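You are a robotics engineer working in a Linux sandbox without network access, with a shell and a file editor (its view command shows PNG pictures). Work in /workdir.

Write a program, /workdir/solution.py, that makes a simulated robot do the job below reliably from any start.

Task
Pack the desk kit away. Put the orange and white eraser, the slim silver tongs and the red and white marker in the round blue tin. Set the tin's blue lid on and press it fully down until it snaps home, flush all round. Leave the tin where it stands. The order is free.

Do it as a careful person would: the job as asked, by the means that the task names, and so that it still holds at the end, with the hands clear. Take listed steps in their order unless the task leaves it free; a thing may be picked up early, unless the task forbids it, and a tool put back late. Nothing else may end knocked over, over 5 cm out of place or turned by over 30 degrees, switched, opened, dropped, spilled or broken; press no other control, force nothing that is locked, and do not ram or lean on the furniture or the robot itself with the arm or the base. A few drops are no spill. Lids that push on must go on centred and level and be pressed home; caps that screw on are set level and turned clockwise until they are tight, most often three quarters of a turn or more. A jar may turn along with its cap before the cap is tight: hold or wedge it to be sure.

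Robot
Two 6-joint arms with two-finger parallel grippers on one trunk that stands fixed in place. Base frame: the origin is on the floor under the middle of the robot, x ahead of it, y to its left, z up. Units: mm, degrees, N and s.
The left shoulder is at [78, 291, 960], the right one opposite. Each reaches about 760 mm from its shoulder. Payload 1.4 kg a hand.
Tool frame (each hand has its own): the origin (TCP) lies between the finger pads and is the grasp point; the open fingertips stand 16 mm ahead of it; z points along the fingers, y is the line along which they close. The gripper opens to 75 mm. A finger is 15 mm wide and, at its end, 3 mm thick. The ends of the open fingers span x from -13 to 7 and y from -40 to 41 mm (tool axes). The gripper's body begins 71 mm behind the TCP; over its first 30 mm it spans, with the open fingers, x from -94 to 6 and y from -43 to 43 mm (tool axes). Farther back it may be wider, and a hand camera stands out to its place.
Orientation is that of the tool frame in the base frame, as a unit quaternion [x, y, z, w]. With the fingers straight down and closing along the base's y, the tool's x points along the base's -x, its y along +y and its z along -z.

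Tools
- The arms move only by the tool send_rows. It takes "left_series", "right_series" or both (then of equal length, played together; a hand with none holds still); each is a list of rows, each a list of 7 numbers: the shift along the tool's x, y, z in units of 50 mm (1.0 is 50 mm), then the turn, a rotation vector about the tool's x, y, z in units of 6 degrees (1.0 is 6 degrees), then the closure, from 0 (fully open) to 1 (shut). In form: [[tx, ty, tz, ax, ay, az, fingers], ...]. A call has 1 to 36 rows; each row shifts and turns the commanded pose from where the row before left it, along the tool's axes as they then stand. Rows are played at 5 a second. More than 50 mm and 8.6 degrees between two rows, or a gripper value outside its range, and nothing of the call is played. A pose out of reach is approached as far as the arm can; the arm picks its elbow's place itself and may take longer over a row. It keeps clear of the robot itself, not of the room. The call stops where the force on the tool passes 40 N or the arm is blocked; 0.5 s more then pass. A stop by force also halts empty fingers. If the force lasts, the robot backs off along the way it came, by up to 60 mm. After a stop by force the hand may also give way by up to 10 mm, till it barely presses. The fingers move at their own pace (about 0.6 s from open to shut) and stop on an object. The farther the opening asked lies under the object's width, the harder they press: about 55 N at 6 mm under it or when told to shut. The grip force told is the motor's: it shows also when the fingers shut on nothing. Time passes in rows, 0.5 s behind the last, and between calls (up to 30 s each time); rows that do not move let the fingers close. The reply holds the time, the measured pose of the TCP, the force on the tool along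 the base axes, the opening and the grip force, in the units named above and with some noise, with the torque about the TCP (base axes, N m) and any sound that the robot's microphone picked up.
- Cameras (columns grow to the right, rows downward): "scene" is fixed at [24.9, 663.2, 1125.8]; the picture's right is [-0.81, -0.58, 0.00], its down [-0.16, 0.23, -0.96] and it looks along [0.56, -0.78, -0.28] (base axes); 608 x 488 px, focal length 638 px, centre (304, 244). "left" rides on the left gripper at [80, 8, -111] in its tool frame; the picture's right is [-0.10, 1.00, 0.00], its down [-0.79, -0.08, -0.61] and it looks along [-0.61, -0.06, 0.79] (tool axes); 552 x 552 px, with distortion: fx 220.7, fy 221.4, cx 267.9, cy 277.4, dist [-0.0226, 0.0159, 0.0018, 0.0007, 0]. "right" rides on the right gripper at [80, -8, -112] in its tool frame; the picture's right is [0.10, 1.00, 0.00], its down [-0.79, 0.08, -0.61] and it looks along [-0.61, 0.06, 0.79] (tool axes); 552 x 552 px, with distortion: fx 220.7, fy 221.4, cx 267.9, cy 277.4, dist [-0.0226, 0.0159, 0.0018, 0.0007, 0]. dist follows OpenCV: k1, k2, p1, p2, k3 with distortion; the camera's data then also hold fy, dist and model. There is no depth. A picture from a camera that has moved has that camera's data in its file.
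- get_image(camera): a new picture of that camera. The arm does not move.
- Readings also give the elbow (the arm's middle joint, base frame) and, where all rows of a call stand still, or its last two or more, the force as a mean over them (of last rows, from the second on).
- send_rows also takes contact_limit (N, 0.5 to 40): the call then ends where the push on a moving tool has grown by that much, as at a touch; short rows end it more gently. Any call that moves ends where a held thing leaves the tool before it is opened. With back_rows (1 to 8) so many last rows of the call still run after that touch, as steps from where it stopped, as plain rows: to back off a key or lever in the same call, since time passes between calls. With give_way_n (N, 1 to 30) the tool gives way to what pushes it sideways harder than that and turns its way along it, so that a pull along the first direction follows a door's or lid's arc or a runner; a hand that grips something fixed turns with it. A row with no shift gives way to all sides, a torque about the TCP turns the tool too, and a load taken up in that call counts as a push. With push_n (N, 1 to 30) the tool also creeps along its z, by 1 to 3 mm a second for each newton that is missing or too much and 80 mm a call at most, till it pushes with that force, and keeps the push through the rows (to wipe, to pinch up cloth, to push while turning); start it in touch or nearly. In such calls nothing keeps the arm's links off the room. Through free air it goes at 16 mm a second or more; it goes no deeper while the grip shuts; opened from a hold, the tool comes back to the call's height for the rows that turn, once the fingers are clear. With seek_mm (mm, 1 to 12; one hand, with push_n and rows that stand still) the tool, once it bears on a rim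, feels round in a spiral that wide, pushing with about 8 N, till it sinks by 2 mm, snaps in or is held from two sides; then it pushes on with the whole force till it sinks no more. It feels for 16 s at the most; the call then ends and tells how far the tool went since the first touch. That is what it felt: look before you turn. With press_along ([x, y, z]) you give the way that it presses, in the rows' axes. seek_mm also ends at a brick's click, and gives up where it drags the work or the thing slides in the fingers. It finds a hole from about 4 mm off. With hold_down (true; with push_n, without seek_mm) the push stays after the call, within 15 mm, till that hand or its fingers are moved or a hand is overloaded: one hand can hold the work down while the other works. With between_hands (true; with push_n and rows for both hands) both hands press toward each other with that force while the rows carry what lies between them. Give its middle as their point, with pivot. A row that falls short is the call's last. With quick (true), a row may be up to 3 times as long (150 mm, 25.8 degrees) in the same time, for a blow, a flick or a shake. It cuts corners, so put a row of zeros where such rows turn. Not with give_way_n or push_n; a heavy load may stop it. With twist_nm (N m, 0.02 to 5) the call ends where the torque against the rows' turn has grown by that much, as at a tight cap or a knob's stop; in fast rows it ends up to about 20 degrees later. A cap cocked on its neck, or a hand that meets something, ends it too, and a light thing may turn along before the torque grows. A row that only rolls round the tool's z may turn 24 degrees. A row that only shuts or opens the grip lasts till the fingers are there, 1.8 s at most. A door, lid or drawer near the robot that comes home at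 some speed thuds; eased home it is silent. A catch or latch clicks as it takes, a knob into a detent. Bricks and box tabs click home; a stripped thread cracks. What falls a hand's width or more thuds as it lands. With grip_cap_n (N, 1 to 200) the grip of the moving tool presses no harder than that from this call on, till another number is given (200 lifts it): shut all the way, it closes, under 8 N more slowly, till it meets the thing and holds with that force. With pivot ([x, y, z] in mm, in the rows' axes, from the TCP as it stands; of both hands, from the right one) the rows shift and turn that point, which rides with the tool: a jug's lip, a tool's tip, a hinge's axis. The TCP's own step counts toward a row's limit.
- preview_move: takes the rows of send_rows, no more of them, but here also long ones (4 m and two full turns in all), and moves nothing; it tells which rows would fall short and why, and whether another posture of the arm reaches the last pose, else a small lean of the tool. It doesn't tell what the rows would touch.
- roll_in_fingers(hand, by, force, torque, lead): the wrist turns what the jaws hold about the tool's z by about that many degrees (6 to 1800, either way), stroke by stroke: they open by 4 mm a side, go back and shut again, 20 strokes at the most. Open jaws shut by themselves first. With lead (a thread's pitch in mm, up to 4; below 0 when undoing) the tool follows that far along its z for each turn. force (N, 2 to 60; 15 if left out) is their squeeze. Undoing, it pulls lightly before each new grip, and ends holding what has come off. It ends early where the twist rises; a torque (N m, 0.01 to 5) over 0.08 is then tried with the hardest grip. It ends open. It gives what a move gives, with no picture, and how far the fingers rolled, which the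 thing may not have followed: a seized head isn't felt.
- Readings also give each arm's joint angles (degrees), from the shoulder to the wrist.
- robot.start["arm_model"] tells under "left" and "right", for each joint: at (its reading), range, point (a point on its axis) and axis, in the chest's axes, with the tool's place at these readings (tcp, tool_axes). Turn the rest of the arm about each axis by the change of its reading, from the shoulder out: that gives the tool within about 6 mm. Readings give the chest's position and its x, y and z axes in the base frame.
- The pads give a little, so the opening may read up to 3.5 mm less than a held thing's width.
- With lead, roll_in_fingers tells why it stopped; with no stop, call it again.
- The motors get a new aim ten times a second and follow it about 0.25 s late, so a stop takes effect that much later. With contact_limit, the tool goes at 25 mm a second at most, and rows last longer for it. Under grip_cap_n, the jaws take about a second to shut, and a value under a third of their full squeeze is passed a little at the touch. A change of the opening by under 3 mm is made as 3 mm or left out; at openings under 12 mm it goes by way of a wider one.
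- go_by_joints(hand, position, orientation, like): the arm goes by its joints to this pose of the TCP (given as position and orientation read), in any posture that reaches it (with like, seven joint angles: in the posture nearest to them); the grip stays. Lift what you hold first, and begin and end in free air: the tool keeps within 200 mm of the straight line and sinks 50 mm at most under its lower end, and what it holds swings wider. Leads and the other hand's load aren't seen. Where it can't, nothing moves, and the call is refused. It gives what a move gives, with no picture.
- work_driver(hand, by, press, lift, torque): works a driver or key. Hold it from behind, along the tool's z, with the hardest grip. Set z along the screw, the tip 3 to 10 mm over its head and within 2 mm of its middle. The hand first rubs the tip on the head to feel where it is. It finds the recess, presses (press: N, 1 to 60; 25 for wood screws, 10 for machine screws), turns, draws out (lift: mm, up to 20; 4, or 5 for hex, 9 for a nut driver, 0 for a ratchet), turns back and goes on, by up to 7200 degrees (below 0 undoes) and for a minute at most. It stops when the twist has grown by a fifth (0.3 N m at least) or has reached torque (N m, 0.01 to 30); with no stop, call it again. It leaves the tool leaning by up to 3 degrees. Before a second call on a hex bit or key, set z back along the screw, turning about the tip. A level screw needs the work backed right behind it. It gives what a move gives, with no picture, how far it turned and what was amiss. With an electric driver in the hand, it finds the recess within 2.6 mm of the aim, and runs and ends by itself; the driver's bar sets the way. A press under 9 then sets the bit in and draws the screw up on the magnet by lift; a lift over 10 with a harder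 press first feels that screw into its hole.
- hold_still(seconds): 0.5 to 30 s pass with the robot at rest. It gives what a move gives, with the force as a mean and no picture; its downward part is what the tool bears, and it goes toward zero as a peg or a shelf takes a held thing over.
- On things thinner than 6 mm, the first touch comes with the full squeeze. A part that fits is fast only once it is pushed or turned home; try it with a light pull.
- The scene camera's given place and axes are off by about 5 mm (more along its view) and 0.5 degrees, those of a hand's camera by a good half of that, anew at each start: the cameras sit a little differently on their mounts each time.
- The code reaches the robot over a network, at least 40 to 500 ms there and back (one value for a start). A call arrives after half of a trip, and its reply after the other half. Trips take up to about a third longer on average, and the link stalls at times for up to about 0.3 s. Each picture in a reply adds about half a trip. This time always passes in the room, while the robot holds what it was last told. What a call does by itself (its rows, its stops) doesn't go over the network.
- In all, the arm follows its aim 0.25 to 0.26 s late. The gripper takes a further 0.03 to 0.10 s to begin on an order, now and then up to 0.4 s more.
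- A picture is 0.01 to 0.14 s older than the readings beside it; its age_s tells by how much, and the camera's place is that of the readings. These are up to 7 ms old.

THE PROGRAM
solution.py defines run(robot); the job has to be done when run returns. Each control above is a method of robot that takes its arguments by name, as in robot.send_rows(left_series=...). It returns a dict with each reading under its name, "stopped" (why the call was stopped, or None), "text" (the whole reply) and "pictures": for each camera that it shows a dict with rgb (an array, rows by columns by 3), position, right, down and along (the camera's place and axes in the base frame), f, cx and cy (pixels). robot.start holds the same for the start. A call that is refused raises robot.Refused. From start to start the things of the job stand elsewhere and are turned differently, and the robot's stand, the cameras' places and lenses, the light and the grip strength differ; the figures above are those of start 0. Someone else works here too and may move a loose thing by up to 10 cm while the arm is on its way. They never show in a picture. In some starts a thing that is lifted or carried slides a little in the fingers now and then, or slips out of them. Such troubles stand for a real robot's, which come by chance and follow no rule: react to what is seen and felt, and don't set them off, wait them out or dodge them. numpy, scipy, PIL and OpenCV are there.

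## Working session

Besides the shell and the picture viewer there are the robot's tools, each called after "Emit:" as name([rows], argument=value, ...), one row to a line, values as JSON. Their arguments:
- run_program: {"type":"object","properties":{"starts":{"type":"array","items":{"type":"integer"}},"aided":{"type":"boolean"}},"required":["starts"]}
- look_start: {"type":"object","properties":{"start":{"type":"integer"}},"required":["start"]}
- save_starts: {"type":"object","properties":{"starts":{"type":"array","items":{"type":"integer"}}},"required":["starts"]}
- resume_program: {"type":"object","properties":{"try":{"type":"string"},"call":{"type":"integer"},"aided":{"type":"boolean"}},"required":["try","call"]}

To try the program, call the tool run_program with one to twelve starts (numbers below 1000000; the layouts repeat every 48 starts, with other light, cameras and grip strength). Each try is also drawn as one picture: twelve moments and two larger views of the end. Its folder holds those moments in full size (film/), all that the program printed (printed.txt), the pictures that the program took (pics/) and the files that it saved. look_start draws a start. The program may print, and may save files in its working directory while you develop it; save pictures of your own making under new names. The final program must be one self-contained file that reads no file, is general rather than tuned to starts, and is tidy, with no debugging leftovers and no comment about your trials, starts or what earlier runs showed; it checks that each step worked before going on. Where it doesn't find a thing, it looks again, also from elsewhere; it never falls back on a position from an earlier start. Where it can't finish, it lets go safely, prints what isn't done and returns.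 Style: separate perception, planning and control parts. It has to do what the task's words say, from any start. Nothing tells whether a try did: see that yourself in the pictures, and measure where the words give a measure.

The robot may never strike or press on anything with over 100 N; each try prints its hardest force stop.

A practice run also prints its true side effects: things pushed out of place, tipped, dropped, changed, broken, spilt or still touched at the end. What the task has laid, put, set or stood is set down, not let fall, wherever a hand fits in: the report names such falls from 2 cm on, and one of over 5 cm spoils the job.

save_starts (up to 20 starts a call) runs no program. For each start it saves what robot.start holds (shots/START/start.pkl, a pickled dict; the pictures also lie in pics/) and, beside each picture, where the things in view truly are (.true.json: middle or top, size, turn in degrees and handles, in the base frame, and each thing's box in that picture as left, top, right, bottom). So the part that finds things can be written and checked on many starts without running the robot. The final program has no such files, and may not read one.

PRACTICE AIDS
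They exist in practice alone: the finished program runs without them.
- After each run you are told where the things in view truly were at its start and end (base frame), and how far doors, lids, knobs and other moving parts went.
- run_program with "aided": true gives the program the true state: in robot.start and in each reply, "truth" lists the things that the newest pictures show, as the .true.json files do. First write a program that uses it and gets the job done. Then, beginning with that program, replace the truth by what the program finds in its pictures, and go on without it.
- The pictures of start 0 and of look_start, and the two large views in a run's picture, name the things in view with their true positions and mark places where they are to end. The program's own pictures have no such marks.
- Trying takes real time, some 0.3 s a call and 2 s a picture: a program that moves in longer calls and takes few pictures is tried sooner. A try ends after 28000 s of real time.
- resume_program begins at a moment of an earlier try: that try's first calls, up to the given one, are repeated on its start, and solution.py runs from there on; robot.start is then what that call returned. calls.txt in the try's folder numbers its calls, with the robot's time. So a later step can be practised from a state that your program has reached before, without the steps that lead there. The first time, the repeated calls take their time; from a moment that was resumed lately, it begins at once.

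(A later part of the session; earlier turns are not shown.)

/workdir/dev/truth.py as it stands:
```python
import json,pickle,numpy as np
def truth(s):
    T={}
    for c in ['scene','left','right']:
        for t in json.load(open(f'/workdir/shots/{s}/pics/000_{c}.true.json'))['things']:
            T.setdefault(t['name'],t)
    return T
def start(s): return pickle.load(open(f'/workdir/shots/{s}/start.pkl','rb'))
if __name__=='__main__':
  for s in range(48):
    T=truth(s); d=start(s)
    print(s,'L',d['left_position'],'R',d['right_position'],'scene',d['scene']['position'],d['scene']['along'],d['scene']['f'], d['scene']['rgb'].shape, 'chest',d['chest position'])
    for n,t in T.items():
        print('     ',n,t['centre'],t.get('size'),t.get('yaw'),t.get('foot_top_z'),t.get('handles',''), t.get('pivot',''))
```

```bash
cd /workdir; sed -i "s/d\['scene'\]/d['pictures']['scene']/g" dev/truth.py; python3 dev/truth.py | head -200;  python3 -c "
import sys; sys.path.insert(0,'dev')
from truth import *
from PIL import Image, ImageDraw
for k in range(4):
    im=Image.new('RGB',(608*4,488*3))
    for i in range(12):
        s=k*12+i
        a=Image.fromarray(start(s)['pictures']['scene']['rgb']); ImageDraw.Draw(a).text((5,5),str(s),fill=(255,0,0))
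        im.paste(a,(608*(i%4),488*(i//4)))
    im.save(f'dev/scene{k}.png')
"
```

```text
0 L [298.1, 146.9, 1025.0] R [255.7, -467.7, 999.1] scene [  24.9  663.2 1125.8] [ 0.557  -0.7827 -0.2777] 638.2 (488, 608, 3) chest [-0.0, -0.1, 960.0]
      eraser [448.0, -50.0, 731.0] [62.0, 22.0, 12.0] 104.0 [725.0, 737.0]  
      stamp tin [605.0, -50.0, 767.0] [196.0, 196.0, 85.0] 180.0 [725.0, 810.0]  
      stamp tongs [445.0, 165.0, 726.0] [11.0, 120.0, 3.0] 86.0 [725.0, 728.0]  
      marker pen [590.0, 200.0, 734.0] [135.0, 20.0, 18.0] -67.0 [725.0, 743.0]  
      lid [555.0, -290.0, 742.0] [202.0, 202.0, 34.0] 180.0 [725.0, 759.0] [[555.0, -290.0, 754.0]] 
      stamp tongs leg [455.0, 164.0, 731.0] None None None  [393.0, 169.0, 726.0]
      hole punch lever [625.0, -40.0, 787.0] None None None [[625.0, -14.0, 801.0]] [625.0, -79.0, 763.0]
1 L [268.2, 58.9, 1001.9] R [280.0, -181.2, 1001.5] scene [ 140.3 -909.5 1162.7] [ 0.302   0.8963 -0.3247] 618.2 (488, 608, 3) chest [-0.0, 0.1, 960.1]
      eraser [436.0, -134.0, 731.0] [62.0, 22.0, 12.0] -95.0 [725.0, 737.0]  
      stamp tin [570.0, -87.0, 767.0] [196.0, 196.0, 85.0] 180.0 [725.0, 810.0]  
      stamp tongs [433.0, 49.0, 726.0] [11.0, 120.0, 3.0] -16.0 [725.0, 728.0]  
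      marker pen [628.0, 227.0, 734.0] [135.0, 20.0, 18.0] -8.0 [725.0, 743.0]  
      lid [520.0, -327.0, 742.0] [202.0, 202.0, 34.0] 180.0 [725.0, 759.0] [[520.0, -327.0, 754.0]] 
      stamp tongs leg [430.0, 39.0, 731.0] None None None  [447.0, 99.0, 726.0]
      hole punch lever [590.0, -77.0, 787.0] None None None [[590.0, -50.0, 801.0]] [590.0, -116.0, 763.0]
      hole punch [590.0, -87.0, 748.0] [115.0, 105.0, 38.0] 180.0 [729.0, 767.0]  
2 L [292.6, 160.4, 1000.8] R [303.0, -136.0, 1000.8] scene [  33.5  997.  1427. ] [ 0.3667 -0.8199 -0.4396] 670.4 (488, 608, 3) chest [0.2, -0.2, 959.8]
      eraser [428.0, -22.0, 731.0] [62.0, 22.0, 12.0] 123.0 [725.0, 737.0]  
      stamp tin [570.0, 25.0, 767.0] [196.0, 196.0, 85.0] 180.0 [725.0, 810.0]  
      stamp tongs [474.0, 175.0, 726.0] [11.0, 120.0, 3.0] 69.0 [725.0, 728.0]  
      marker pen [652.0, 208.0, 734.0] [135.0, 20.0, 18.0] 8.0 [725.0, 743.0]  
      lid [520.0, -215.0, 742.0] [202.0, 202.0, 34.0] 180.0 [725.0, 759.0] [[520.0, -215.0, 754.0]] 
      stamp tongs leg [484.0, 171.0, 731.0] None None None  [425.0, 193.0, 726.0]
      hole punch lever [590.0, 35.0, 787.0] None None None [[590.0, 62.0, 801.0]] [590.0, -4.0, 763.0]
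      hole punch [590.0, 25.0, 748.0] [115.0, 105.0, 38.0] 180.0 [729.0, 767.0]  
3 L [267.4, 58.6, 1002.1] R [282.0, -178.9, 1001.3] scene [ 790.3  702.3 1188.7] [-0.3651 -0.8388 -0.4039] 527.7 (488, 608, 3) chest [-0.0, 0.0, 960.0]
      eraser [471.0, -76.0, 731.0] [62.0, 22.0, 12.0] 83.0 [725.0, 737.0]  
      stamp tin [620.0, -90.0, 767.0] [196.0, 196.0, 85.0] 180.0 [725.0, 810.0]  
      stamp tongs [601.0, 61.0, 726.0] [11.0, 120.0, 3.0] -111.0 [725.0, 728.0]  
      marker pen [645.0, 186.0, 734.0] [135.0, 20.0, 18.0] -47.0 [725.0, 743.0]  
      lid [570.0, -330.0, 742.0] [202.0, 202.0, 34.0] 180.0 [725.0, 759.0] [[570.0, -330.0, 754.0]] 
      stamp tongs leg [591.0, 64.0, 731.0] None None None  [650.0, 43.0, 726.0]
      hole punch lever [640.0, -80.0, 787.0] None None None [[640.0, -54.0, 801.0]] [640.0, -119.0, 763.0]
      hole punch [640.0, -90.0, 748.0] [115.0, 105.0, 38.0] 180.0 [729.0, 767.0]  
4 L [256.4, 95.9, 1001.1] R [256.0, -93.4, 1002.2] scene [ 102.2  709.8 1198.2] [ 0.4357 -0.8296 -0.3493] 616.1 (488, 608, 3) chest [0.0, 0.1, 959.9]
      eraser [423.0, -54.0, 731.0] [62.0, 22.0, 12.0] -41.0 [725.0, 737.0]  
      stamp tin [570.0, 15.0, 767.0] [196.0, 196.0, 85.0] 180.0 [725.0, 810.0]  
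      stamp tongs [490.0, 180.0, 726.0] [11.0, 120.0, 3.0] 43.0 [725.0, 728.0]  
      marker pen [675.0, 179.0, 734.0] [135.0, 20.0, 18.0] -157.0 [725.0, 743.0]  
      lid [520.0, -225.0, 742.0] [202.0, 202.0, 34.0] -180.0 [725.0, 759.0] [[520.0, -225.0, 754.0]] 
      stamp tongs leg [497.0, 172.0, 731.0] None None None  [455.0, 218.0, 726.0]
      hole punch lever [590.0, 25.0, 787.0] None None None [[590.0, 52.0, 801.0]] [590.0, -14.0, 763.0]
      hole punch [590.0, 15.0, 748.0] [115.0, 105.0, 38.0] 180.0 [729.0, 767.0]  
5 L [309.7, 351.6, 1001.3] R [397.6, -301.7, 884.5] scene [-404.8 1231.8 1317.1] [ 0.5964 -0.7182 -0.3585] 670.4 (488, 608, 3) chest [0.1, -0.1, 959.8]
      eraser [287.0, 308.0, 731.0] [62.0, 22.0, 12.0] -30.0 [725.0, 737.0]  
      stamp tin [392.0, 414.0, 767.0] [196.0, 196.0, 85.0] -135.0 [725.0, 810.0]  
      stamp tongs [190.0, 465.0, 726.0] [11.0, 120.0, 3.0] 45.0 [725.0, 728.0]  
      marker pen [333.0, 644.0, 734.0] [135.0, 20.0, 18.0] 17.0 [725.0, 743.0]  
      lid [527.0, 209.0, 742.0] [202.0, 202.0, 34.0] -135.0 [725.0, 759.0] [[527.0, 209.0, 754.0]] 
      hole punch lever [399.0, 435.0, 787.0] None None None [[381.0, 454.0, 801.0]] [427.0, 407.0, 763.0]
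      hole punch [407.0, 428.0, 748.0] [115.0, 105.0, 38.0] -135.0 [729.0, 767.0]  
      stamp tongs leg [197.0, 458.0, 731.0] None None None  [153.0, 502.0, 726.0]
      rubber stamp [675.0, 414.0, 764.0] [62.0, 32.0, 78.0] -135.0 [725.0, 803.0] [[675.0, 414.0, 786.0]] 
6 L [260.9, 85.4, 1001.6] R [248.6, -111.0, 1023.9] scene [1135.6  265.2 1118.3] [-0.8784 -0.3617 -0.3123] 536.4 (488, 608, 3) chest [0.0, -0.1, 960.0]
      eraser [420.0, 37.0, 731.0] [62.0, 22.0, 12.0] -140.0 [725.0, 737.0]  
      stamp tin [532.0, -62.0, 767.0] [196.0, 196.0, 85.0] 135.0 [725.0, 810.0]  
      stamp tongs [627.0, 53.0, 726.0] [11.0, 120.0, 3.0] 64.0 [725.0, 728.0]  
      marker pen [642.0, 110.0, 734.0] [135.0, 20.0, 18.0] 131.0 [725.0, 743.0]  
      lid [327.0, -197.0, 742.0] [202.0, 202.0, 34.0] 135.0 [725.0, 759.0] [[327.0, -197.0, 754.0]] 
      hole punch lever [553.0, -69.0, 787.0] None None None [[572.0, -50.0, 801.0]] [525.0, -97.0, 763.0]
      hole punch [546.0, -76.0, 748.0] [115.0, 105.0, 38.0] 135.0 [729.0, 767.0]  
7 L [261.8, 80.9, 1001.3] R [303.8, -146.3, 1004.5] scene [ 763.6  679.1 1210.5] [-0.3552 -0.8294 -0.4312] 532.0 (488, 608, 3) chest [0.1, -0.2, 960.0]
      eraser [485.0, -76.0, 731.0] [62.0, 22.0, 12.0] -92.0 [725.0, 737.0]  
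      stamp tin [620.0, -74.0, 767.0] [196.0, 196.0, 85.0] 180.0 [725.0, 810.0]  
      stamp tongs [512.0, 116.0, 726.0] [11.0, 120.0, 3.0] -158.0 [725.0, 728.0]  
      marker pen [638.0, 186.0, 734.0] [135.0, 20.0, 18.0] -169.0 [725.0, 743.0]  
      lid [570.0, -314.0, 742.0] [202.0, 202.0, 34.0] 180.0 [725.0, 759.0] [[570.0, -314.0, 754.0]] 
      stamp tongs leg [508.0, 125.0, 731.0] None None None  [532.0, 68.0, 726.0]
      hole punch lever [640.0, -64.0, 787.0] None None None [[640.0, -38.0, 801.0]] [640.0, -103.0, 763.0]
      hole punch [640.0, -74.0, 748.0] [115.0, 105.0, 38.0] 180.0 [729.0, 767.0]  
8 L [306.1, 131.1, 1002.0] R [288.1, -167.8, 1001.4] scene [  15.3 -811.2 1160.7] [ 0.4723  0.819  -0.3258] 611.6 (488, 608, 3) chest [0.1, -0.1, 960.0]
      eraser [437.0, -114.0, 731.0] [62.0, 22.0, 12.0] 66.0 [725.0, 737.0]  
      stamp tin [570.0, -82.0, 767.0] [196.0, 196.0, 85.0] 180.0 [725.0, 810.0]  
      stamp tongs [482.0, 176.0, 726.0] [11.0, 120.0, 3.0] -83.0 [725.0, 728.0]  
      marker pen [570.0, 218.0, 734.0] [135.0, 20.0, 18.0] 85.0 [725.0, 743.0]  
      lid [520.0, -322.0, 742.0] [202.0, 202.0, 34.0] 180.0 [725.0, 759.0] [[520.0, -322.0, 754.0]] 
      stamp tongs leg [472.0, 174.0, 731.0] None None None  [534.0, 182.0, 726.0]
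      hole punch lever [590.0, -72.0, 787.0] None None None [[590.0, -45.0, 801.0]] [590.0, -111.0, 763.0]
      hole punch [590.0, -82.0, 748.0] [115.0, 105.0, 38.0] 180.0 [729.0, 767.0]  
9 L [259.2, 81.7, 1002.2] R [281.0, -178.8, 1029.3] scene [ 621.2 1104.6 1281.7] [-0.1672 -0.9223 -0.3483] 670.4 (488, 608, 3) chest [0.1, 0.1, 960.0]
      eraser [431.0, -77.0, 731.0] [62.0, 22.0, 12.0] 92.0 [725.0, 737.0]  
      stamp tin [570.0, -82.0, 767.0] [196.0, 196.0, 85.0] 180.0 [725.0, 810.0]  
      stamp tongs [615.0, 56.0, 726.0] [11.0, 120.0, 3.0] -74.0 [725.0, 728.0]  
      marker pen [522.0, 250.0, 734.0] [135.0, 20.0, 18.0] -143.0 [725.0, 743.0]  
      lid [520.0, -322.0, 742.0] [202.0, 202.0, 34.0] 180.0 [725.0, 759.0] [[520.0, -322.0, 754.0]] 
      hole punch lever [590.0, -72.0, 787.0] None None None [[590.0, -45.0, 801.0]] [590.0, -111.0, 763.0]
      hole punch [590.0, -82.0, 748.0] [115.0, 105.0, 38.0] 180.0 [729.0, 767.0]  
      stamp tongs leg [605.0, 53.0, 731.0] None None None  [665.0, 70.0, 726.0]
10 L [291.1, 161.1, 1001.5] R [309.4, -127.1, 1001.3] scene [  68.5  749.6 1267.5] [ 0.5144 -0.7504 -0.4151] 667.8 (488, 608, 3) chest [0.1, 0.1, 960.0]
      eraser [415.0, -111.0, 731.0] [62.0, 22.0, 12.0] -108.0 [725.0, 737.0]  
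      stamp tin [605.0, 50.0, 767.0] [196.0, 196.0, 85.0] 180.0 [725.0, 810.0]  
      stamp tongs [448.0, 213.0, 726.0] [11.0, 120.0, 3.0] 77.0 [725.0, 728.0]  
      marker pen [668.0, 286.0, 734.0] [135.0, 20.0, 18.0] 174.0 [725.0, 743.0]  
      lid [555.0, -190.0, 742.0] [202.0, 202.0, 34.0] 180.0 [725.0, 759.0] [[555.0, -190.0, 754.0]] 
      stamp tongs leg [458.0, 210.0, 731.0] None None None  [397.0, 225.0, 726.0]
      hole punch lever [625.0, 60.0, 787.0] None None None [[625.0, 86.0, 801.0]] [625.0, 21.0, 763.0]
      hole punch [625.0, 50.0, 748.0] [115.0, 105.0, 38.0] 180.0 [729.0, 767.0]  
11 L [290.7, 163.7, 1001.4] R [257.1, -88.4, 1001.8] scene [ 204.5  818.3 1187. ] [ 0.3378 -0.8758 -0.3448] 604.0 (488, 608, 3) chest [0.0, 0.1, 960.1]
      eraser [428.0, 105.0, 731.0] [62.0, 22.0, 12.0] 107.0 [725.0, 737.0]  
      stamp tin [570.0, 68.0, 767.0] [196.0, 196.0, 85.0] 180.0 [725.0, 810.0]  
      stamp tongs [502.0, 238.0, 726.0] [11.0, 120.0, 3.0] -155.0 [725.0, 728.0]  
      marker pen [693.0, 260.0, 734.0] [135.0, 20.0, 18.0] 11.0 [725.0, 743.0]  
      lid [520.0, -172.0, 742.0] [202.0, 202.0, 34.0] -180.0 [725.0, 759.0] [[520.0, -172.0, 754.0]] 
      stamp tongs leg [498.0, 247.0, 731.0] None None None  [524.0, 191.0, 726.0]
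      hole punch lever [590.0, 78.0, 787.0] None None None [[590.0, 105.0, 801.0]] [590.0, 39.0, 763.0]
      hole punch [590.0, 68.0, 748.0] [115.0, 105.0, 38.0] 180.0 [729.0, 767.0]  
12 L [300.9, 146.2, 1001.3] R [279.6, -433.3, 997.7] scene [  18.  1057.  1327.3] [ 0.363  -0.8582 -0.363 ] 670.4 (488, 608, 3) chest [-0.1, 0.0, 960.2]
      eraser [426.0, 2.0, 731.0] [62.0, 22.0, 12.0] 174.0 [725.0, 737.0]  
      stamp tin [570.0, 67.0, 767.0] [196.0, 196.0, 85.0] 180.0 [725.0, 810.0]  
      stamp tongs [412.0, 174.0, 726.0] [11.0, 120.0, 3.0] -9.0 [725.0, 728.0]  
      marker pen [562.0, 280.0, 734.0] [135.0, 20.0, 18.0] -173.0 [725.0, 743.0]  
      lid [520.0, -173.0, 742.0] [202.0, 202.0, 34.0] 180.0 [725.0, 759.0] [[520.0, -173.0, 754.0]] 
      stamp tongs leg [410.0, 164.0, 731.0] None None None  [420.0, 225.0, 726.0]
      hole punch lever [590.0, 77.0, 787.0] None None None [[590.0, 104.0, 801.0]] [590.0, 38.0, 763.0]
      hole punch [590.0, 67.0, 748.0] [115.0, 105.0, 38.0] 180.0 [729.0, 767.0]  
13 L [297.3, 149.3, 1001.6] R [266.9, -54.0, 1002.1] scene [ 123.2  734.8 1218. ] [ 0.4018 -0.8328 -0.3807] 647.7 (488, 608, 3) chest [0.3, 0.1, 960.0]
      eraser [434.0, 45.0, 731.0] [62.0, 22.0, 12.0] -104.0 [725.0, 737.0]  
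      stamp tin [570.0, 68.0, 767.0] [196.0, 196.0, 85.0] 180.0 [725.0, 810.0]  
      stamp tongs [439.0, 170.0, 726.0] [11.0, 120.0, 3.0] -14.0 [725.0, 728.0]  
      marker pen [606.0, 227.0, 734.0] [135.0, 20.0, 18.0] 16.0 [725.0, 743.0]  
      lid [520.0, -172.0, 742.0] [202.0, 202.0, 34.0] 180.0 [725.0, 759.0] [[520.0, -172.0, 754.0]] 
      stamp tongs leg [437.0, 160.0, 731.0] None None None  [452.0, 220.0, 726.0]
      hole punch lever [590.0, 78.0, 787.0] None None None [[590.0, 105.0, 801.0]] [590.0, 39.0, 763.0]
      hole punch [590.0, 68.0, 748.0] [115.0, 105.0, 38.0] 180.0 [729.0, 767.0]  
14 L [263.9, 73.8, 1001.8] R [312.6, -119.7, 1001.7] scene [ -64.4 -759.  1130.9] [ 0.6104  0.7444 -0.2706] 669.8 (488, 608, 3) chest [0.1, -0.1, 960.1]
      eraser [426.0, -74.0, 731.0] [62.0, 22.0, 12.0] 129.0 [725.0, 737.0]  
      stamp tin [570.0, -44.0, 767.0] [196.0, 196.0, 85.0] 180.0 [725.0, 810.0]  
      stamp tongs [546.0, 200.0, 726.0] [11.0, 120.0, 3.0] 102.0 [725.0, 728.0]  
      marker pen [533.0, 127.0, 734.0] [135.0, 20.0, 18.0] -150.0 [725.0, 743.0]  
      lid [520.0, -284.0, 742.0] [202.0, 202.0, 34.0] 180.0 [725.0, 759.0] [[520.0, -284.0, 754.0]] 
      hole punch lever [590.0, -34.0, 787.0] None None None [[590.0, -7.0, 801.0]] [590.0, -73.0, 763.0]
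      hole punch [590.0, -44.0, 748.0] [115.0, 105.0, 38.0] 180.0 [729.0, 767.0]  
      stamp tongs leg [556.0, 202.0, 731.0] None None None  [495.0, 189.0, 726.0]
15 L [259.9, 86.6, 1001.3] R [248.3, -111.2, 1028.3] scene [ 274.7 -866.3 1187.6] [ 0.147   0.9179 -0.3686] 583.9 (488, 608, 3) chest [-0.0, -0.0, 960.1]
      eraser [432.0, -91.0, 731.0] [62.0, 22.0, 12.0] -104.0 [725.0, 737.0]  
      stamp tin [570.0, -34.0, 767.0] [196.0, 196.0, 85.0] 180.0 [725.0, 810.0]  
      stamp tongs [428.0, 87.0, 726.0] [11.0, 120.0, 3.0] 153.0 [725.0, 728.0]  
      marker pen [567.0, 221.0, 734.0] [135.0, 20.0, 18.0] 54.0 [725.0, 743.0]  
      lid [520.0, -274.0, 742.0] [202.0, 202.0, 34.0] 180.0 [725.0, 759.0] [[520.0, -274.0, 754.0]] 
      stamp tongs leg [433.0, 96.0, 731.0] None None None  [405.0, 40.0, 726.0]
      hole punch lever [590.0, -24.0, 787.0] None None None [[590.0, 3.0, 801.0]] [590.0, -63.0, 763.0]
      hole punch [590.0, -34.0, 748.0] [115.0, 105.0, 38.0] 180.0 [729.0, 767.0]  
16 L [290.4, 166.6, 1001.1] R [303.9, -135.3, 1001.5] scene [ 216.3 1070.9 1391.1] [ 0.1877 -0.8878 -0.4203] 670.4 (488, 608, 3) chest [-0.1, 0.1, 959.9]
      eraser [435.0, -32.0, 731.0] [62.0, 22.0, 12.0] -72.0 [725.0, 737.0]  
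      stamp tin [570.0, -15.0, 767.0] [196.0, 196.0, 85.0] 180.0 [725.0, 810.0]  
      stamp tongs [418.0, 156.0, 726.0] [11.0, 120.0, 3.0] 171.0 [725.0, 728.0]  
      marker pen [559.0, 248.0, 734.0] [135.0, 20.0, 18.0] 160.0 [725.0, 743.0]  
      lid [520.0, -255.0, 742.0] [202.0, 202.0, 34.0] 180.0 [725.0, 759.0] [[520.0, -255.0, 754.0]] 
      stamp tongs leg [420.0, 166.0, 731.0] None None None  [410.0, 104.0, 726.0]
      hole punch lever [590.0, -5.0, 787.0] None None None [[590.0, 22.0, 801.0]] [590.0, -44.0, 763.0]
      hole punch [590.0, -15.0, 748.0] [115.0, 105.0, 38.0] 180.0 [729.0, 767.0]  
17 L [308.3, 128.7, 1001.6] R [261.7, -74.5, 1001.3] scene [  485.8 -1174.1  1292. ] [-0.022   0.9395 -0.3419] 670.4 (488, 608, 3) chest [-0.1, -0.1, 959.9]
      eraser [464.0, 36.0, 731.0] [62.0, 22.0, 12.0] -117.0 [725.0, 737.0]  
      stamp tin [626.0, 0.0, 767.0] [196.0, 196.0, 85.0] 180.0 [725.0, 810.0]  
      stamp tongs [484.0, 226.0, 726.0] [11.0, 120.0, 3.0] 10.0 [725.0, 728.0]  
      marker pen [573.0, 272.0, 734.0] [135.0, 20.0, 18.0] -172.0 [725.0, 743.0]  
      lid [576.0, -240.0, 742.0] [202.0, 202.0, 34.0] 180.0 [725.0, 759.0] [[576.0, -240.0, 754.0]] 
      stamp tongs leg [486.0, 216.0, 731.0] None None None  [475.0, 277.0, 726.0]
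      hole punch lever [646.0, 10.0, 787.0] None None None [[646.0, 36.0, 801.0]] [646.0, -29.0, 763.0]
      hole punch [646.0, 0.0, 748.0] [115.0, 105.0, 38.0] 180.0 [729.0, 767.0]  
18 L [302.3, 143.6, 1001.3] R [309.7, -123.2, 1001.8] scene [ -81.2 -754.  1264.7] [ 0.6079  0.6793 -0.4112] 650.9 (488, 608, 3) chest [-0.1, -0.0, 960.1]
      eraser [433.0, -28.0, 731.0] [62.0, 22.0, 12.0] -108.0 [725.0, 737.0]  
      stamp tin [570.0, -80.0, 767.0] [196.0, 196.0, 85.0] 180.0 [725.0, 810.0]  
      stamp tongs [501.0, 198.0, 726.0] [11.0, 120.0, 3.0] -99.0 [725.0, 728.0]  
      marker pen [660.0, 214.0, 734.0] [135.0, 20.0, 18.0] 133.0 [725.0, 743.0]  
      lid [520.0, -320.0, 742.0] [202.0, 202.0, 34.0] 180.0 [725.0, 759.0] [[520.0, -320.0, 754.0]] 
      stamp tongs leg [491.0, 199.0, 731.0] None None None  [552.0, 190.0, 726.0]
      hole punch lever [590.0, -70.0, 787.0] None None None [[590.0, -43.0, 801.0]] [590.0, -109.0, 763.0]
      hole punch [590.0, -80.0, 748.0] [115.0, 105.0, 38.0] 180.0 [729.0, 767.0]  
19 L [303.0, 137.3, 1001.7] R [250.2, -473.7, 1021.6] scene [ 497.6 1030.2 1412.4] [-0.028  -0.8863 -0.4623] 670.4 (488, 608, 3) chest [-0.1, 0.1, 960.1]
      eraser [485.0, -105.0, 731.0] [62.0, 22.0, 12.0] 129.0 [725.0, 737.0]  
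      stamp tin [626.0, -50.0, 767.0] [196.0, 196.0, 85.0] 180.0 [725.0, 810.0]  
      stamp tongs [456.0, 45.0, 726.0] [11.0, 120.0, 3.0] -104.0 [725.0, 728.0]  
      marker pen [519.0, 214.0, 734.0] [135.0, 20.0, 18.0] 151.0 [725.0, 743.0]  
      lid [576.0, -290.0, 742.0] [202.0, 202.0, 34.0] 180.0 [725.0, 759.0] [[576.0, -290.0, 754.0]] 
      stamp tongs leg [446.0, 47.0, 731.0] None None None  [506.0, 32.0, 726.0]
      hole punch lever [646.0, -40.0, 787.0] None None None [[646.0, -14.0, 801.0]] [646.0, -79.0, 763.0]
20 L [301.9, 141.6, 1001.6] R [259.0, -90.2, 1001.9] scene [ -22.5 -629.6 1219.5] [ 0.6033  0.7115 -0.3603] 664.6 (488, 608, 3) chest [-0.1, 0.0, 959.9]
      eraser [528.0, 48.0, 731.0] [62.0, 22.0, 12.0] -85.0 [725.0, 737.0]  
      stamp tin [656.0, 50.0, 767.0] [196.0, 196.0, 85.0] 180.0 [725.0, 810.0]  
      stamp tongs [530.0, 224.0, 726.0] [11.0, 120.0, 3.0] -179.0 [725.0, 728.0]  
      marker pen [730.0, 244.0, 734.0] [135.0, 20.0, 18.0] 115.0 [725.0, 743.0]  
      lid [606.0, -190.0, 742.0] [202.0, 202.0, 34.0] -180.0 [725.0, 759.0] [[606.0, -190.0, 754.0]] 
      stamp tongs leg [530.0, 234.0, 731.0] None None None  [531.0, 172.0, 726.0]
      hole punch lever [676.0, 60.0, 787.0] None None None [[676.0, 87.0, 801.0]] [676.0, 21.0, 763.0]
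21 L [294.2, 155.8, 1001.4] R [303.3, -147.3, 1004.7] scene [ 820.4  779.8 1237.7] [-0.3803 -0.8022 -0.4602] 525.9 (488, 608, 3) chest [0.1, 0.1, 959.8]
      eraser [462.0, -41.0, 731.0] [62.0, 22.0, 12.0] -100.0 [725.0, 737.0]  
      stamp tin [620.0, -3.0, 767.0] [196.0, 196.0, 85.0] 180.0 [725.0, 810.0]  
      stamp tongs [546.0, 217.0, 726.0] [11.0, 120.0, 3.0] 142.0 [725.0, 728.0]  
      marker pen [701.0, 266.0, 734.0] [135.0, 20.0, 18.0] 33.0 [725.0, 743.0]  
      lid [570.0, -243.0, 742.0] [202.0, 202.0, 34.0] 180.0 [725.0, 759.0] [[570.0, -243.0, 754.0]] 
      stamp tongs leg [552.0, 225.0, 731.0] None None None  [514.0, 176.0, 726.0]
      hole punch lever [640.0, 7.0, 787.0] None None None [[640.0, 33.0, 801.0]] [640.0, -32.0, 763.0]
      hole punch [640.0, -3.0, 748.0] [115.0, 105.0, 38.0] 180.0 [729.0, 767.0]  
22 L [297.7, 143.9, 1001.4] R [264.2, -458.6, 999.3] scene [ 693.6  710.7 1232.7] [-0.2895 -0.8385 -0.4617] 535.7 (488, 608, 3) chest [0.2, 0.0, 960.0]
      eraser [423.0, -85.0, 731.0] [62.0, 22.0, 12.0] 179.0 [725.0, 737.0]  
      stamp tin [570.0, 4.0, 767.0] [196.0, 196.0, 85.0] 180.0 [725.0, 810.0]  
      stamp tongs [423.0, 173.0, 726.0] [11.0, 120.0, 3.0] 9.0 [725.0, 728.0]  
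      marker pen [596.0, 194.0, 734.0] [135.0, 20.0, 18.0] 53.0 [725.0, 743.0]  Traceback (most recent call last):
  File "/workdir/dev/truth.py", line 14, in <module>
    print('     ',n,t['centre'],t.get('size'),t.get('yaw'),t.get('foot_top_z'),t.get('handles',''), t.get('pivot',''))
    ~~~~~^^^^^^^^^^^^^^^^^^^^^^^^^^^^^^^^^^^^^^^^^^^^^^^^^^^^^^^^^^^^^^^^^^^^^^^^^^^^^^^^^^^^^^^^^^^^^^^^^^^^^^^^^^^^^
BrokenPipeError: [Errno 32] Broken pipe
```

```bash
cd /workdir; python3 -c "
import sys; sys.path.insert(0,'dev')
from truth import *
for s in range(48):
    T=truth(s)
    g=lambda n:(T[n]['centre'][:2]+[T[n]['yaw']] if n in T else None)
    print(s,'tin',g('stamp tin'),'lid',g('lid'),'er',g('eraser'),'to',g('stamp tongs'),'ma',g('marker pen'),'z',T['stamp tin']['foot_top_z'][0],[ (n,T[n]['centre']) for n in T if n not in ('stamp tin','lid','eraser','stamp tongs','marker pen','stamp tongs leg','hole punch lever','hole punch')])
" | sed 's/\.0//g'
```

```text
0 tin [605, -50, 180] lid [555, -290, 180] er [448, -50, 104] to [445, 165, 86] ma [590, 200, -67] z 725 []
1 tin [570, -87, 180] lid [520, -327, 180] er [436, -134, -95] to [433, 49, -16] ma [628, 227, -8] z 725 []
2 tin [570, 25, 180] lid [520, -215, 180] er [428, -22, 123] to [474, 175, 69] ma [652, 208, 8] z 725 []
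3 tin [620, -90, 180] lid [570, -330, 180] er [471, -76, 83] to [601, 61, -111] ma [645, 186, -47] z 725 []
4 tin [570, 15, 180] lid [520, -225, -180] er [423, -54, -41] to [490, 180, 43] ma [675, 179, -157] z 725 []
5 tin [392, 414, -135] lid [527, 209, -135] er [287, 308, -30] to [190, 465, 45] ma [333, 644, 17] z 725 [('rubber stamp', [675, 414, 764])]
6 tin [532, -62, 135] lid [327, -197, 135] er [420, 37, -140] to [627, 53, 64] ma [642, 110, 131] z 725 []
7 tin [620, -74, 180] lid [570, -314, 180] er [485, -76, -92] to [512, 116, -158] ma [638, 186, -169] z 725 []
8 tin [570, -82, 180] lid [520, -322, 180] er [437, -114, 66] to [482, 176, -83] ma [570, 218, 85] z 725 []
9 tin [570, -82, 180] lid [520, -322, 180] er [431, -77, 92] to [615, 56, -74] ma [522, 250, -143] z 725 []
10 tin [605, 50, 180] lid [555, -190, 180] er [415, -111, -108] to [448, 213, 77] ma [668, 286, 174] z 725 []
11 tin [570, 68, 180] lid [520, -172, -180] er [428, 105, 107] to [502, 238, -155] ma [693, 260, 11] z 725 []
12 tin [570, 67, 180] lid [520, -173, 180] er [426, 2, 174] to [412, 174, -9] ma [562, 280, -173] z 725 []
13 tin [570, 68, 180] lid [520, -172, 180] er [434, 45, -104] to [439, 170, -14] ma [606, 227, 16] z 725 []
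14 tin [570, -44, 180] lid [520, -284, 180] er [426, -74, 129] to [546, 200, 102] ma [533, 127, -150] z 725 []
15 tin [570, -34, 180] lid [520, -274, 180] er [432, -91, -104] to [428, 87, 153] ma [567, 221, 54] z 725 []
16 tin [570, -15, 180] lid [520, -255, 180] er [435, -32, -72] to [418, 156, 171] ma [559, 248, 160] z 725 []
17 tin [626, 0, 180] lid [576, -240, 180] er [464, 36, -117] to [484, 226, 10] ma [573, 272, -172] z 725 []
18 tin [570, -80, 180] lid [520, -320, 180] er [433, -28, -108] to [501, 198, -99] ma [660, 214, 133] z 725 []
19 tin [626, -50, 180] lid [576, -290, 180] er [485, -105, 129] to [456, 45, -104] ma [519, 214, 151] z 725 []
20 tin [656, 50, 180] lid [606, -190, -180] er [528, 48, -85] to [530, 224, -179] ma [730, 244, 115] z 725 []
21 tin [620, -3, 180] lid [570, -243, 180] er [462, -41, -100] to [546, 217, 142] ma [701, 266, 33] z 725 []
22 tin [570, 4, 180] lid [520, -236, 180] er [423, -85, 179] to [423, 173, 9] ma [596, 194, 53] z 725 []
23 tin [611, 0, 180] lid [561, -240, 180] er [466, -12, 5] to [466, 200, 127] ma [583, 185, 23] z 725 []
24 tin [570, 49, 180] lid [520, -191, 180] er [413, 99, 79] to [437, 248, -137] ma [587, 242, 141] z 725 []
25 tin [570, 48, 180] lid [520, -192, 180] er [425, -51, -175] to [416, 247, 10] ma [526, 249, -62] z 725 []
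26 tin [570, -108, 180] lid [520, -348, 180] er [433, -99, 64] to [441, 141, 114] ma [583, 71, 151] z 725 []
27 tin [568, -50, 180] lid [518, -290, 180] er [376, -96, 96] to [404, 206, 64] ma [531, 209, 40] z 725 []
28 tin [608, 50, 180] lid [558, -190, 180] er [440, 16, -4] to [458, 317, -73] ma [683, 228, -3] z 725 []
29 tin [640, 0, 180] lid [590, -240, 180] er [434, -14, 131] to [618, 179, -1] ma [609, 284, 176] z 725 []
30 tin [570, 118, 180] lid [520, -122, -180] er [427, 61, 64] to [470, 288, -180] ma [658, 305, -42] z 725 []
31 tin [629, 0, 180] lid [579, -240, 180] er [462, 1, -146] to [619, 212, -29] ma [736, 256, 43] z 725 []
32 tin [620, 52, 180] lid [570, -188, 180] er [479, -36, -78] to [475, 229, 11] ma [599, 221, 26] z 725 []
33 tin [570, -80, 180] lid [520, -320, 180] er [437, -128, 101] to [463, 177, 18] ma [575, 144, -146] z 725 []
34 tin [620, -38, 180] lid [570, -278, 180] er [471, -64, -101] to [468, 153, -170] ma [710, 249, -32] z 725 []
35 tin [709, 0, 180] lid [659, -240, -180] er [510, -171, -148] to [632, 273, 95] ma [707, 164, -147] z 725 []
36 tin [570, 28, 180] lid [520, -212, -180] er [427, 65, -75] to [534, 256, -85] ma [681, 215, 75] z 725 []
37 tin [570, -33, 180] lid [520, -273, 180] er [427, -26, 72] to [525, 211, -75] ma [668, 239, -172] z 725 []
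38 tin [634, -50, 180] lid [584, -290, 180] er [454, -74, 88] to [457, 119, -174] ma [698, 129, -157] z 725 []
39 tin [570, -101, 180] lid [520, -341, 180] er [427, -151, 137] to [425, -26, 16] ma [474, 157, -122] z 725 []
40 tin [717, -50, 180] lid [667, -290, 180] er [589, -101, -86] to [518, 199, -143] ma [720, 185, -156] z 725 []
41 tin [704, 0, 180] lid [654, -240, 180] er [497, -103, 76] to [549, 103, -17] ma [629, 254, 24] z 725 []
42 tin [620, 47, 180] lid [570, -193, 180] er [468, -3, -108] to [483, 256, -137] ma [721, 257, -138] z 725 []
43 tin [544, 50, 180] lid [494, -190, -180] er [373, -30, -141] to [432, 237, 7] ma [514, 261, 120] z 725 []
44 tin [570, 15, 180] lid [520, -225, 180] er [421, -11, 128] to [498, 158, 81] ma [698, 169, 170] z 725 []
45 tin [570, -78, 180] lid [520, -318, 180] er [440, -51, 79] to [542, 73, -100] ma [625, 168, 164] z 725 []
46 tin [570, 39, 180] lid [520, -201, 180] er [424, -50, -162] to [436, 217, -31] ma [707, 267, 169] z 725 []
47 tin [676, 0, 180] lid [626, -240, 180] er [476, 28, -1] to [559, 83, 0] ma [729, 196, -113] z 725 []
```

View /workdir/dev/scene0.png

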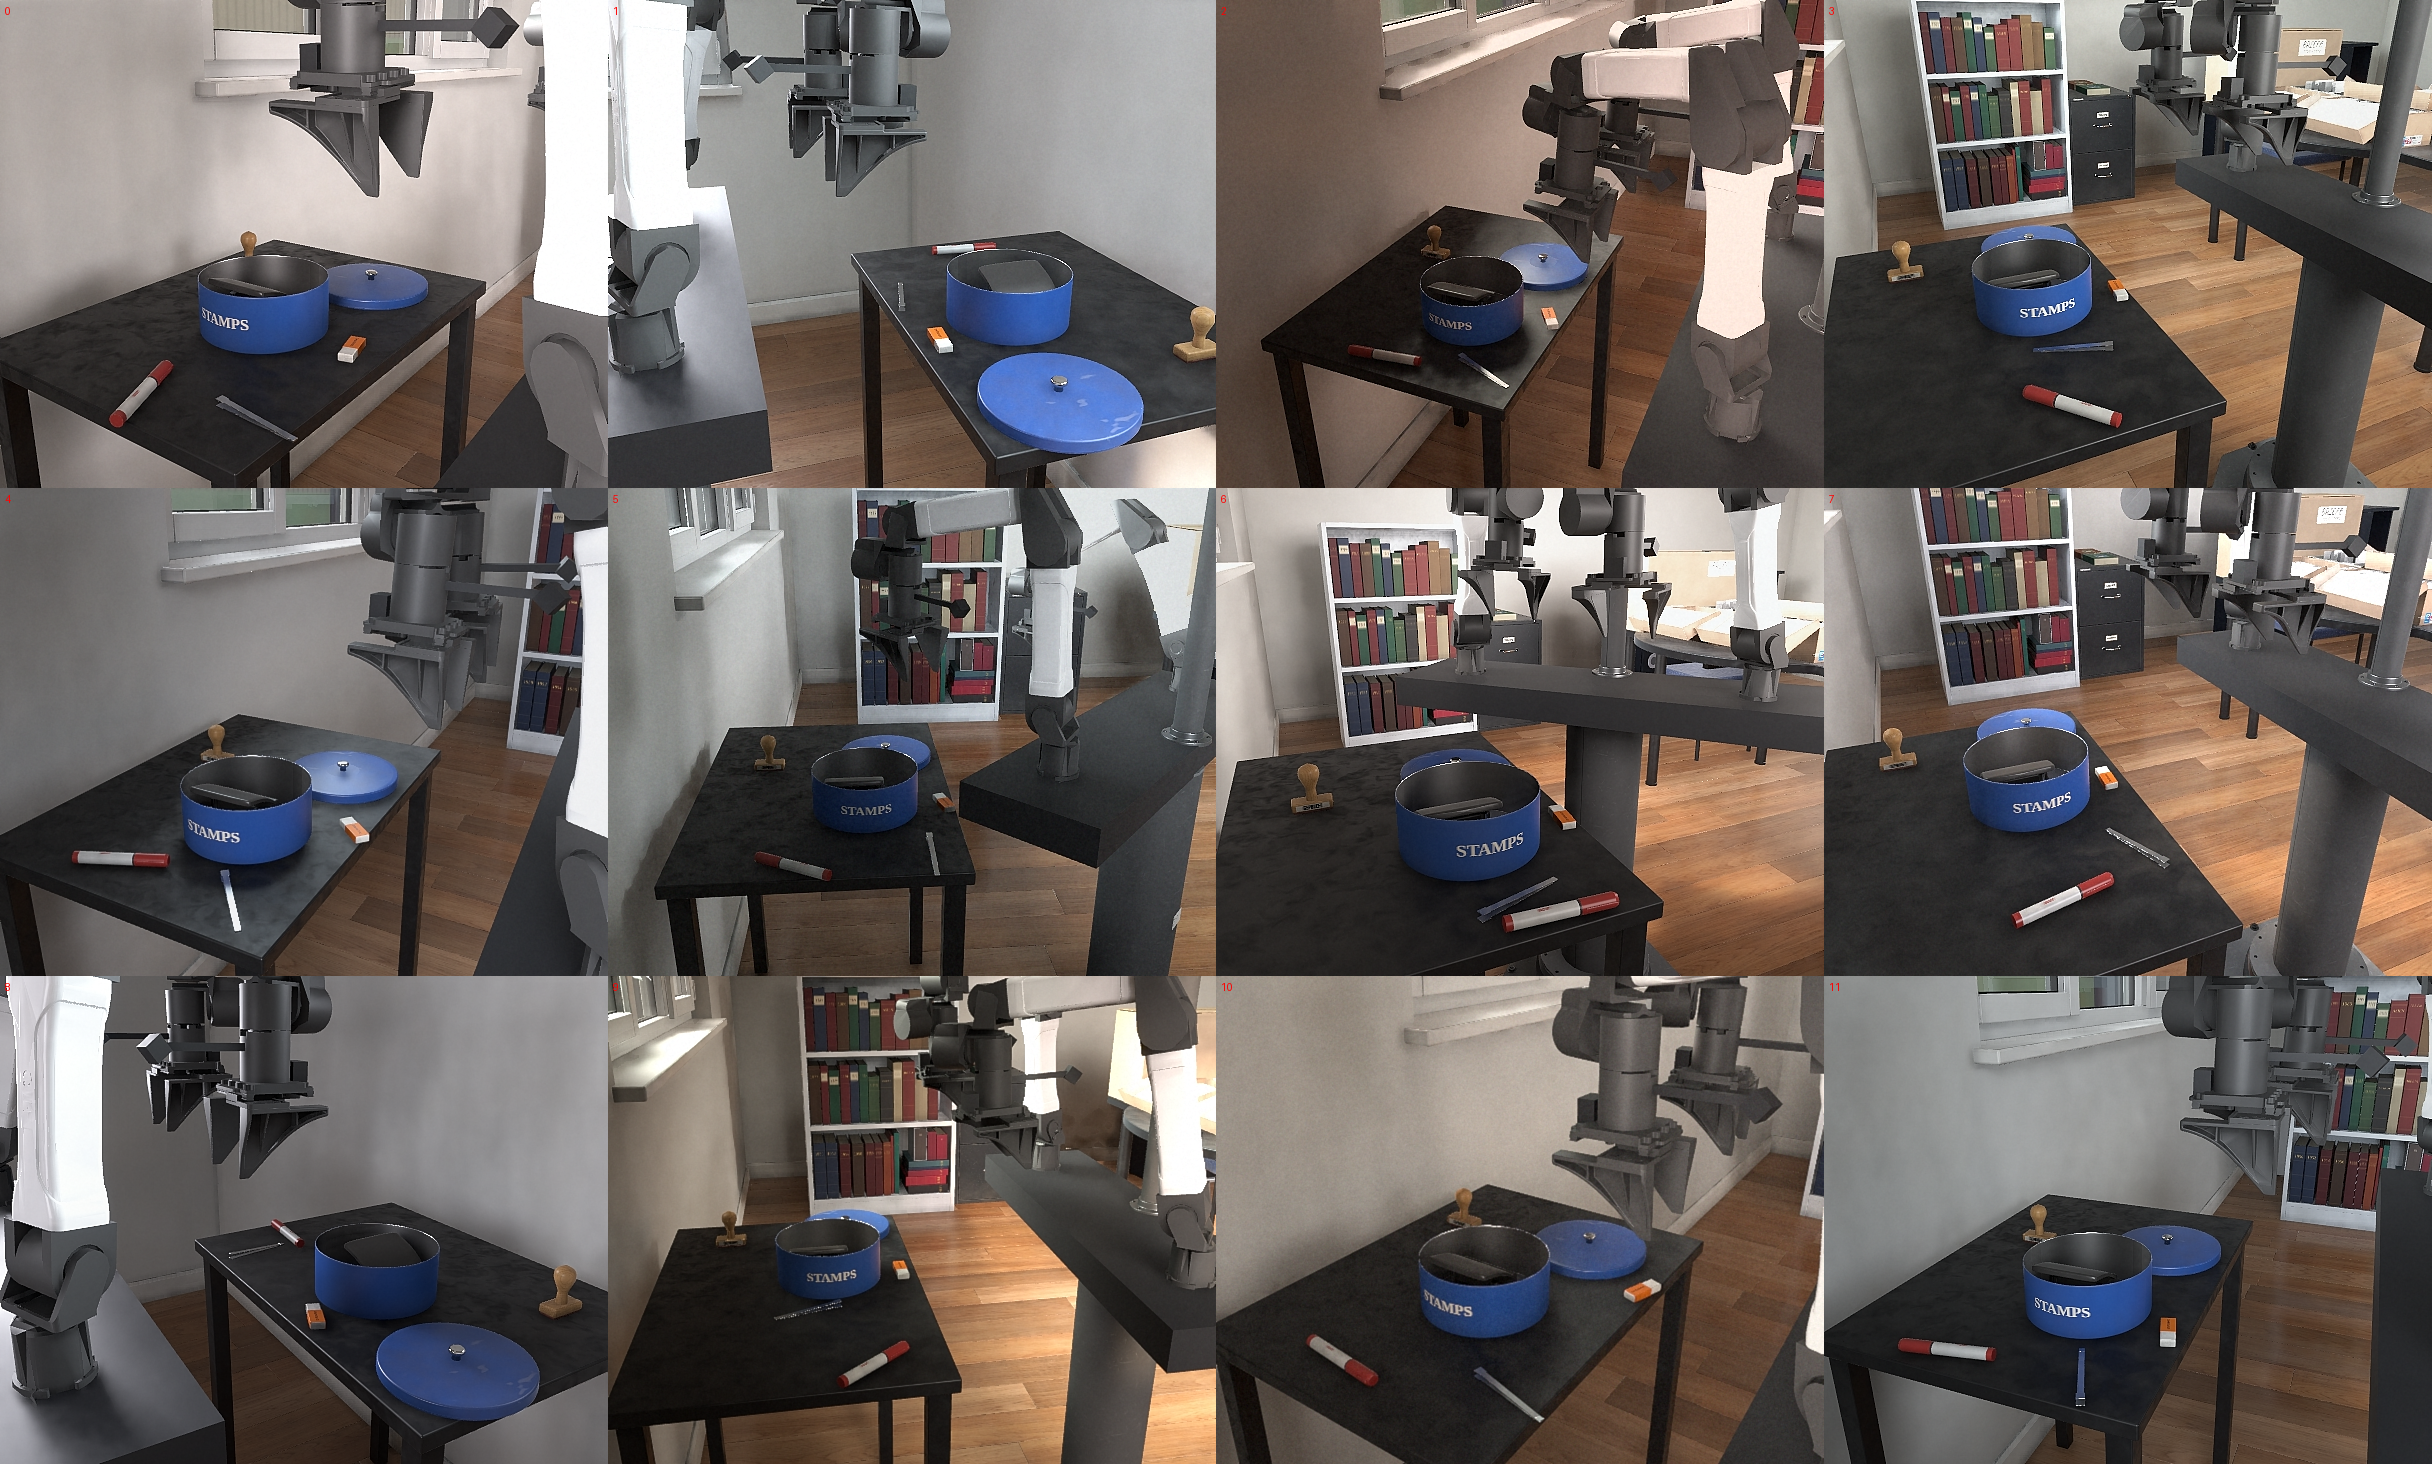

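```bash
cd /workdir; python3 -c "
import sys; sys.path.insert(0,'dev')
from truth import *
import cv2
def crop(s,c,box,k): 
    a=start(s)['pictures'][c]['rgb']; a=(255*(a/255.)**0.7).astype('uint8'); l,t,r,b=box
    return cv2.resize(a[t:b,l:r],None,fx=k,fy=k,interpolation=cv2.INTER_CUBIC)
im=np.zeros((1200,1800,3),'uint8')
def put(a,x,y): im[y:y+a.shape[0],x:x+a.shape[1]]=a[:1200-y,:1800-x]
put(crop(0,'scene',(250,0,530,200),3),0,0)
put(crop(1,'scene',(310,230,550,460),3),840,0)
put(crop(6,'scene',(160,220,420,460),2.5),0,600)
put(crop(6,'scene',(220,10,460,150),4),700,690-50)
cv2.imwrite('dev/z.png',im[...,::-1])
"
```

```text
(no output)
```

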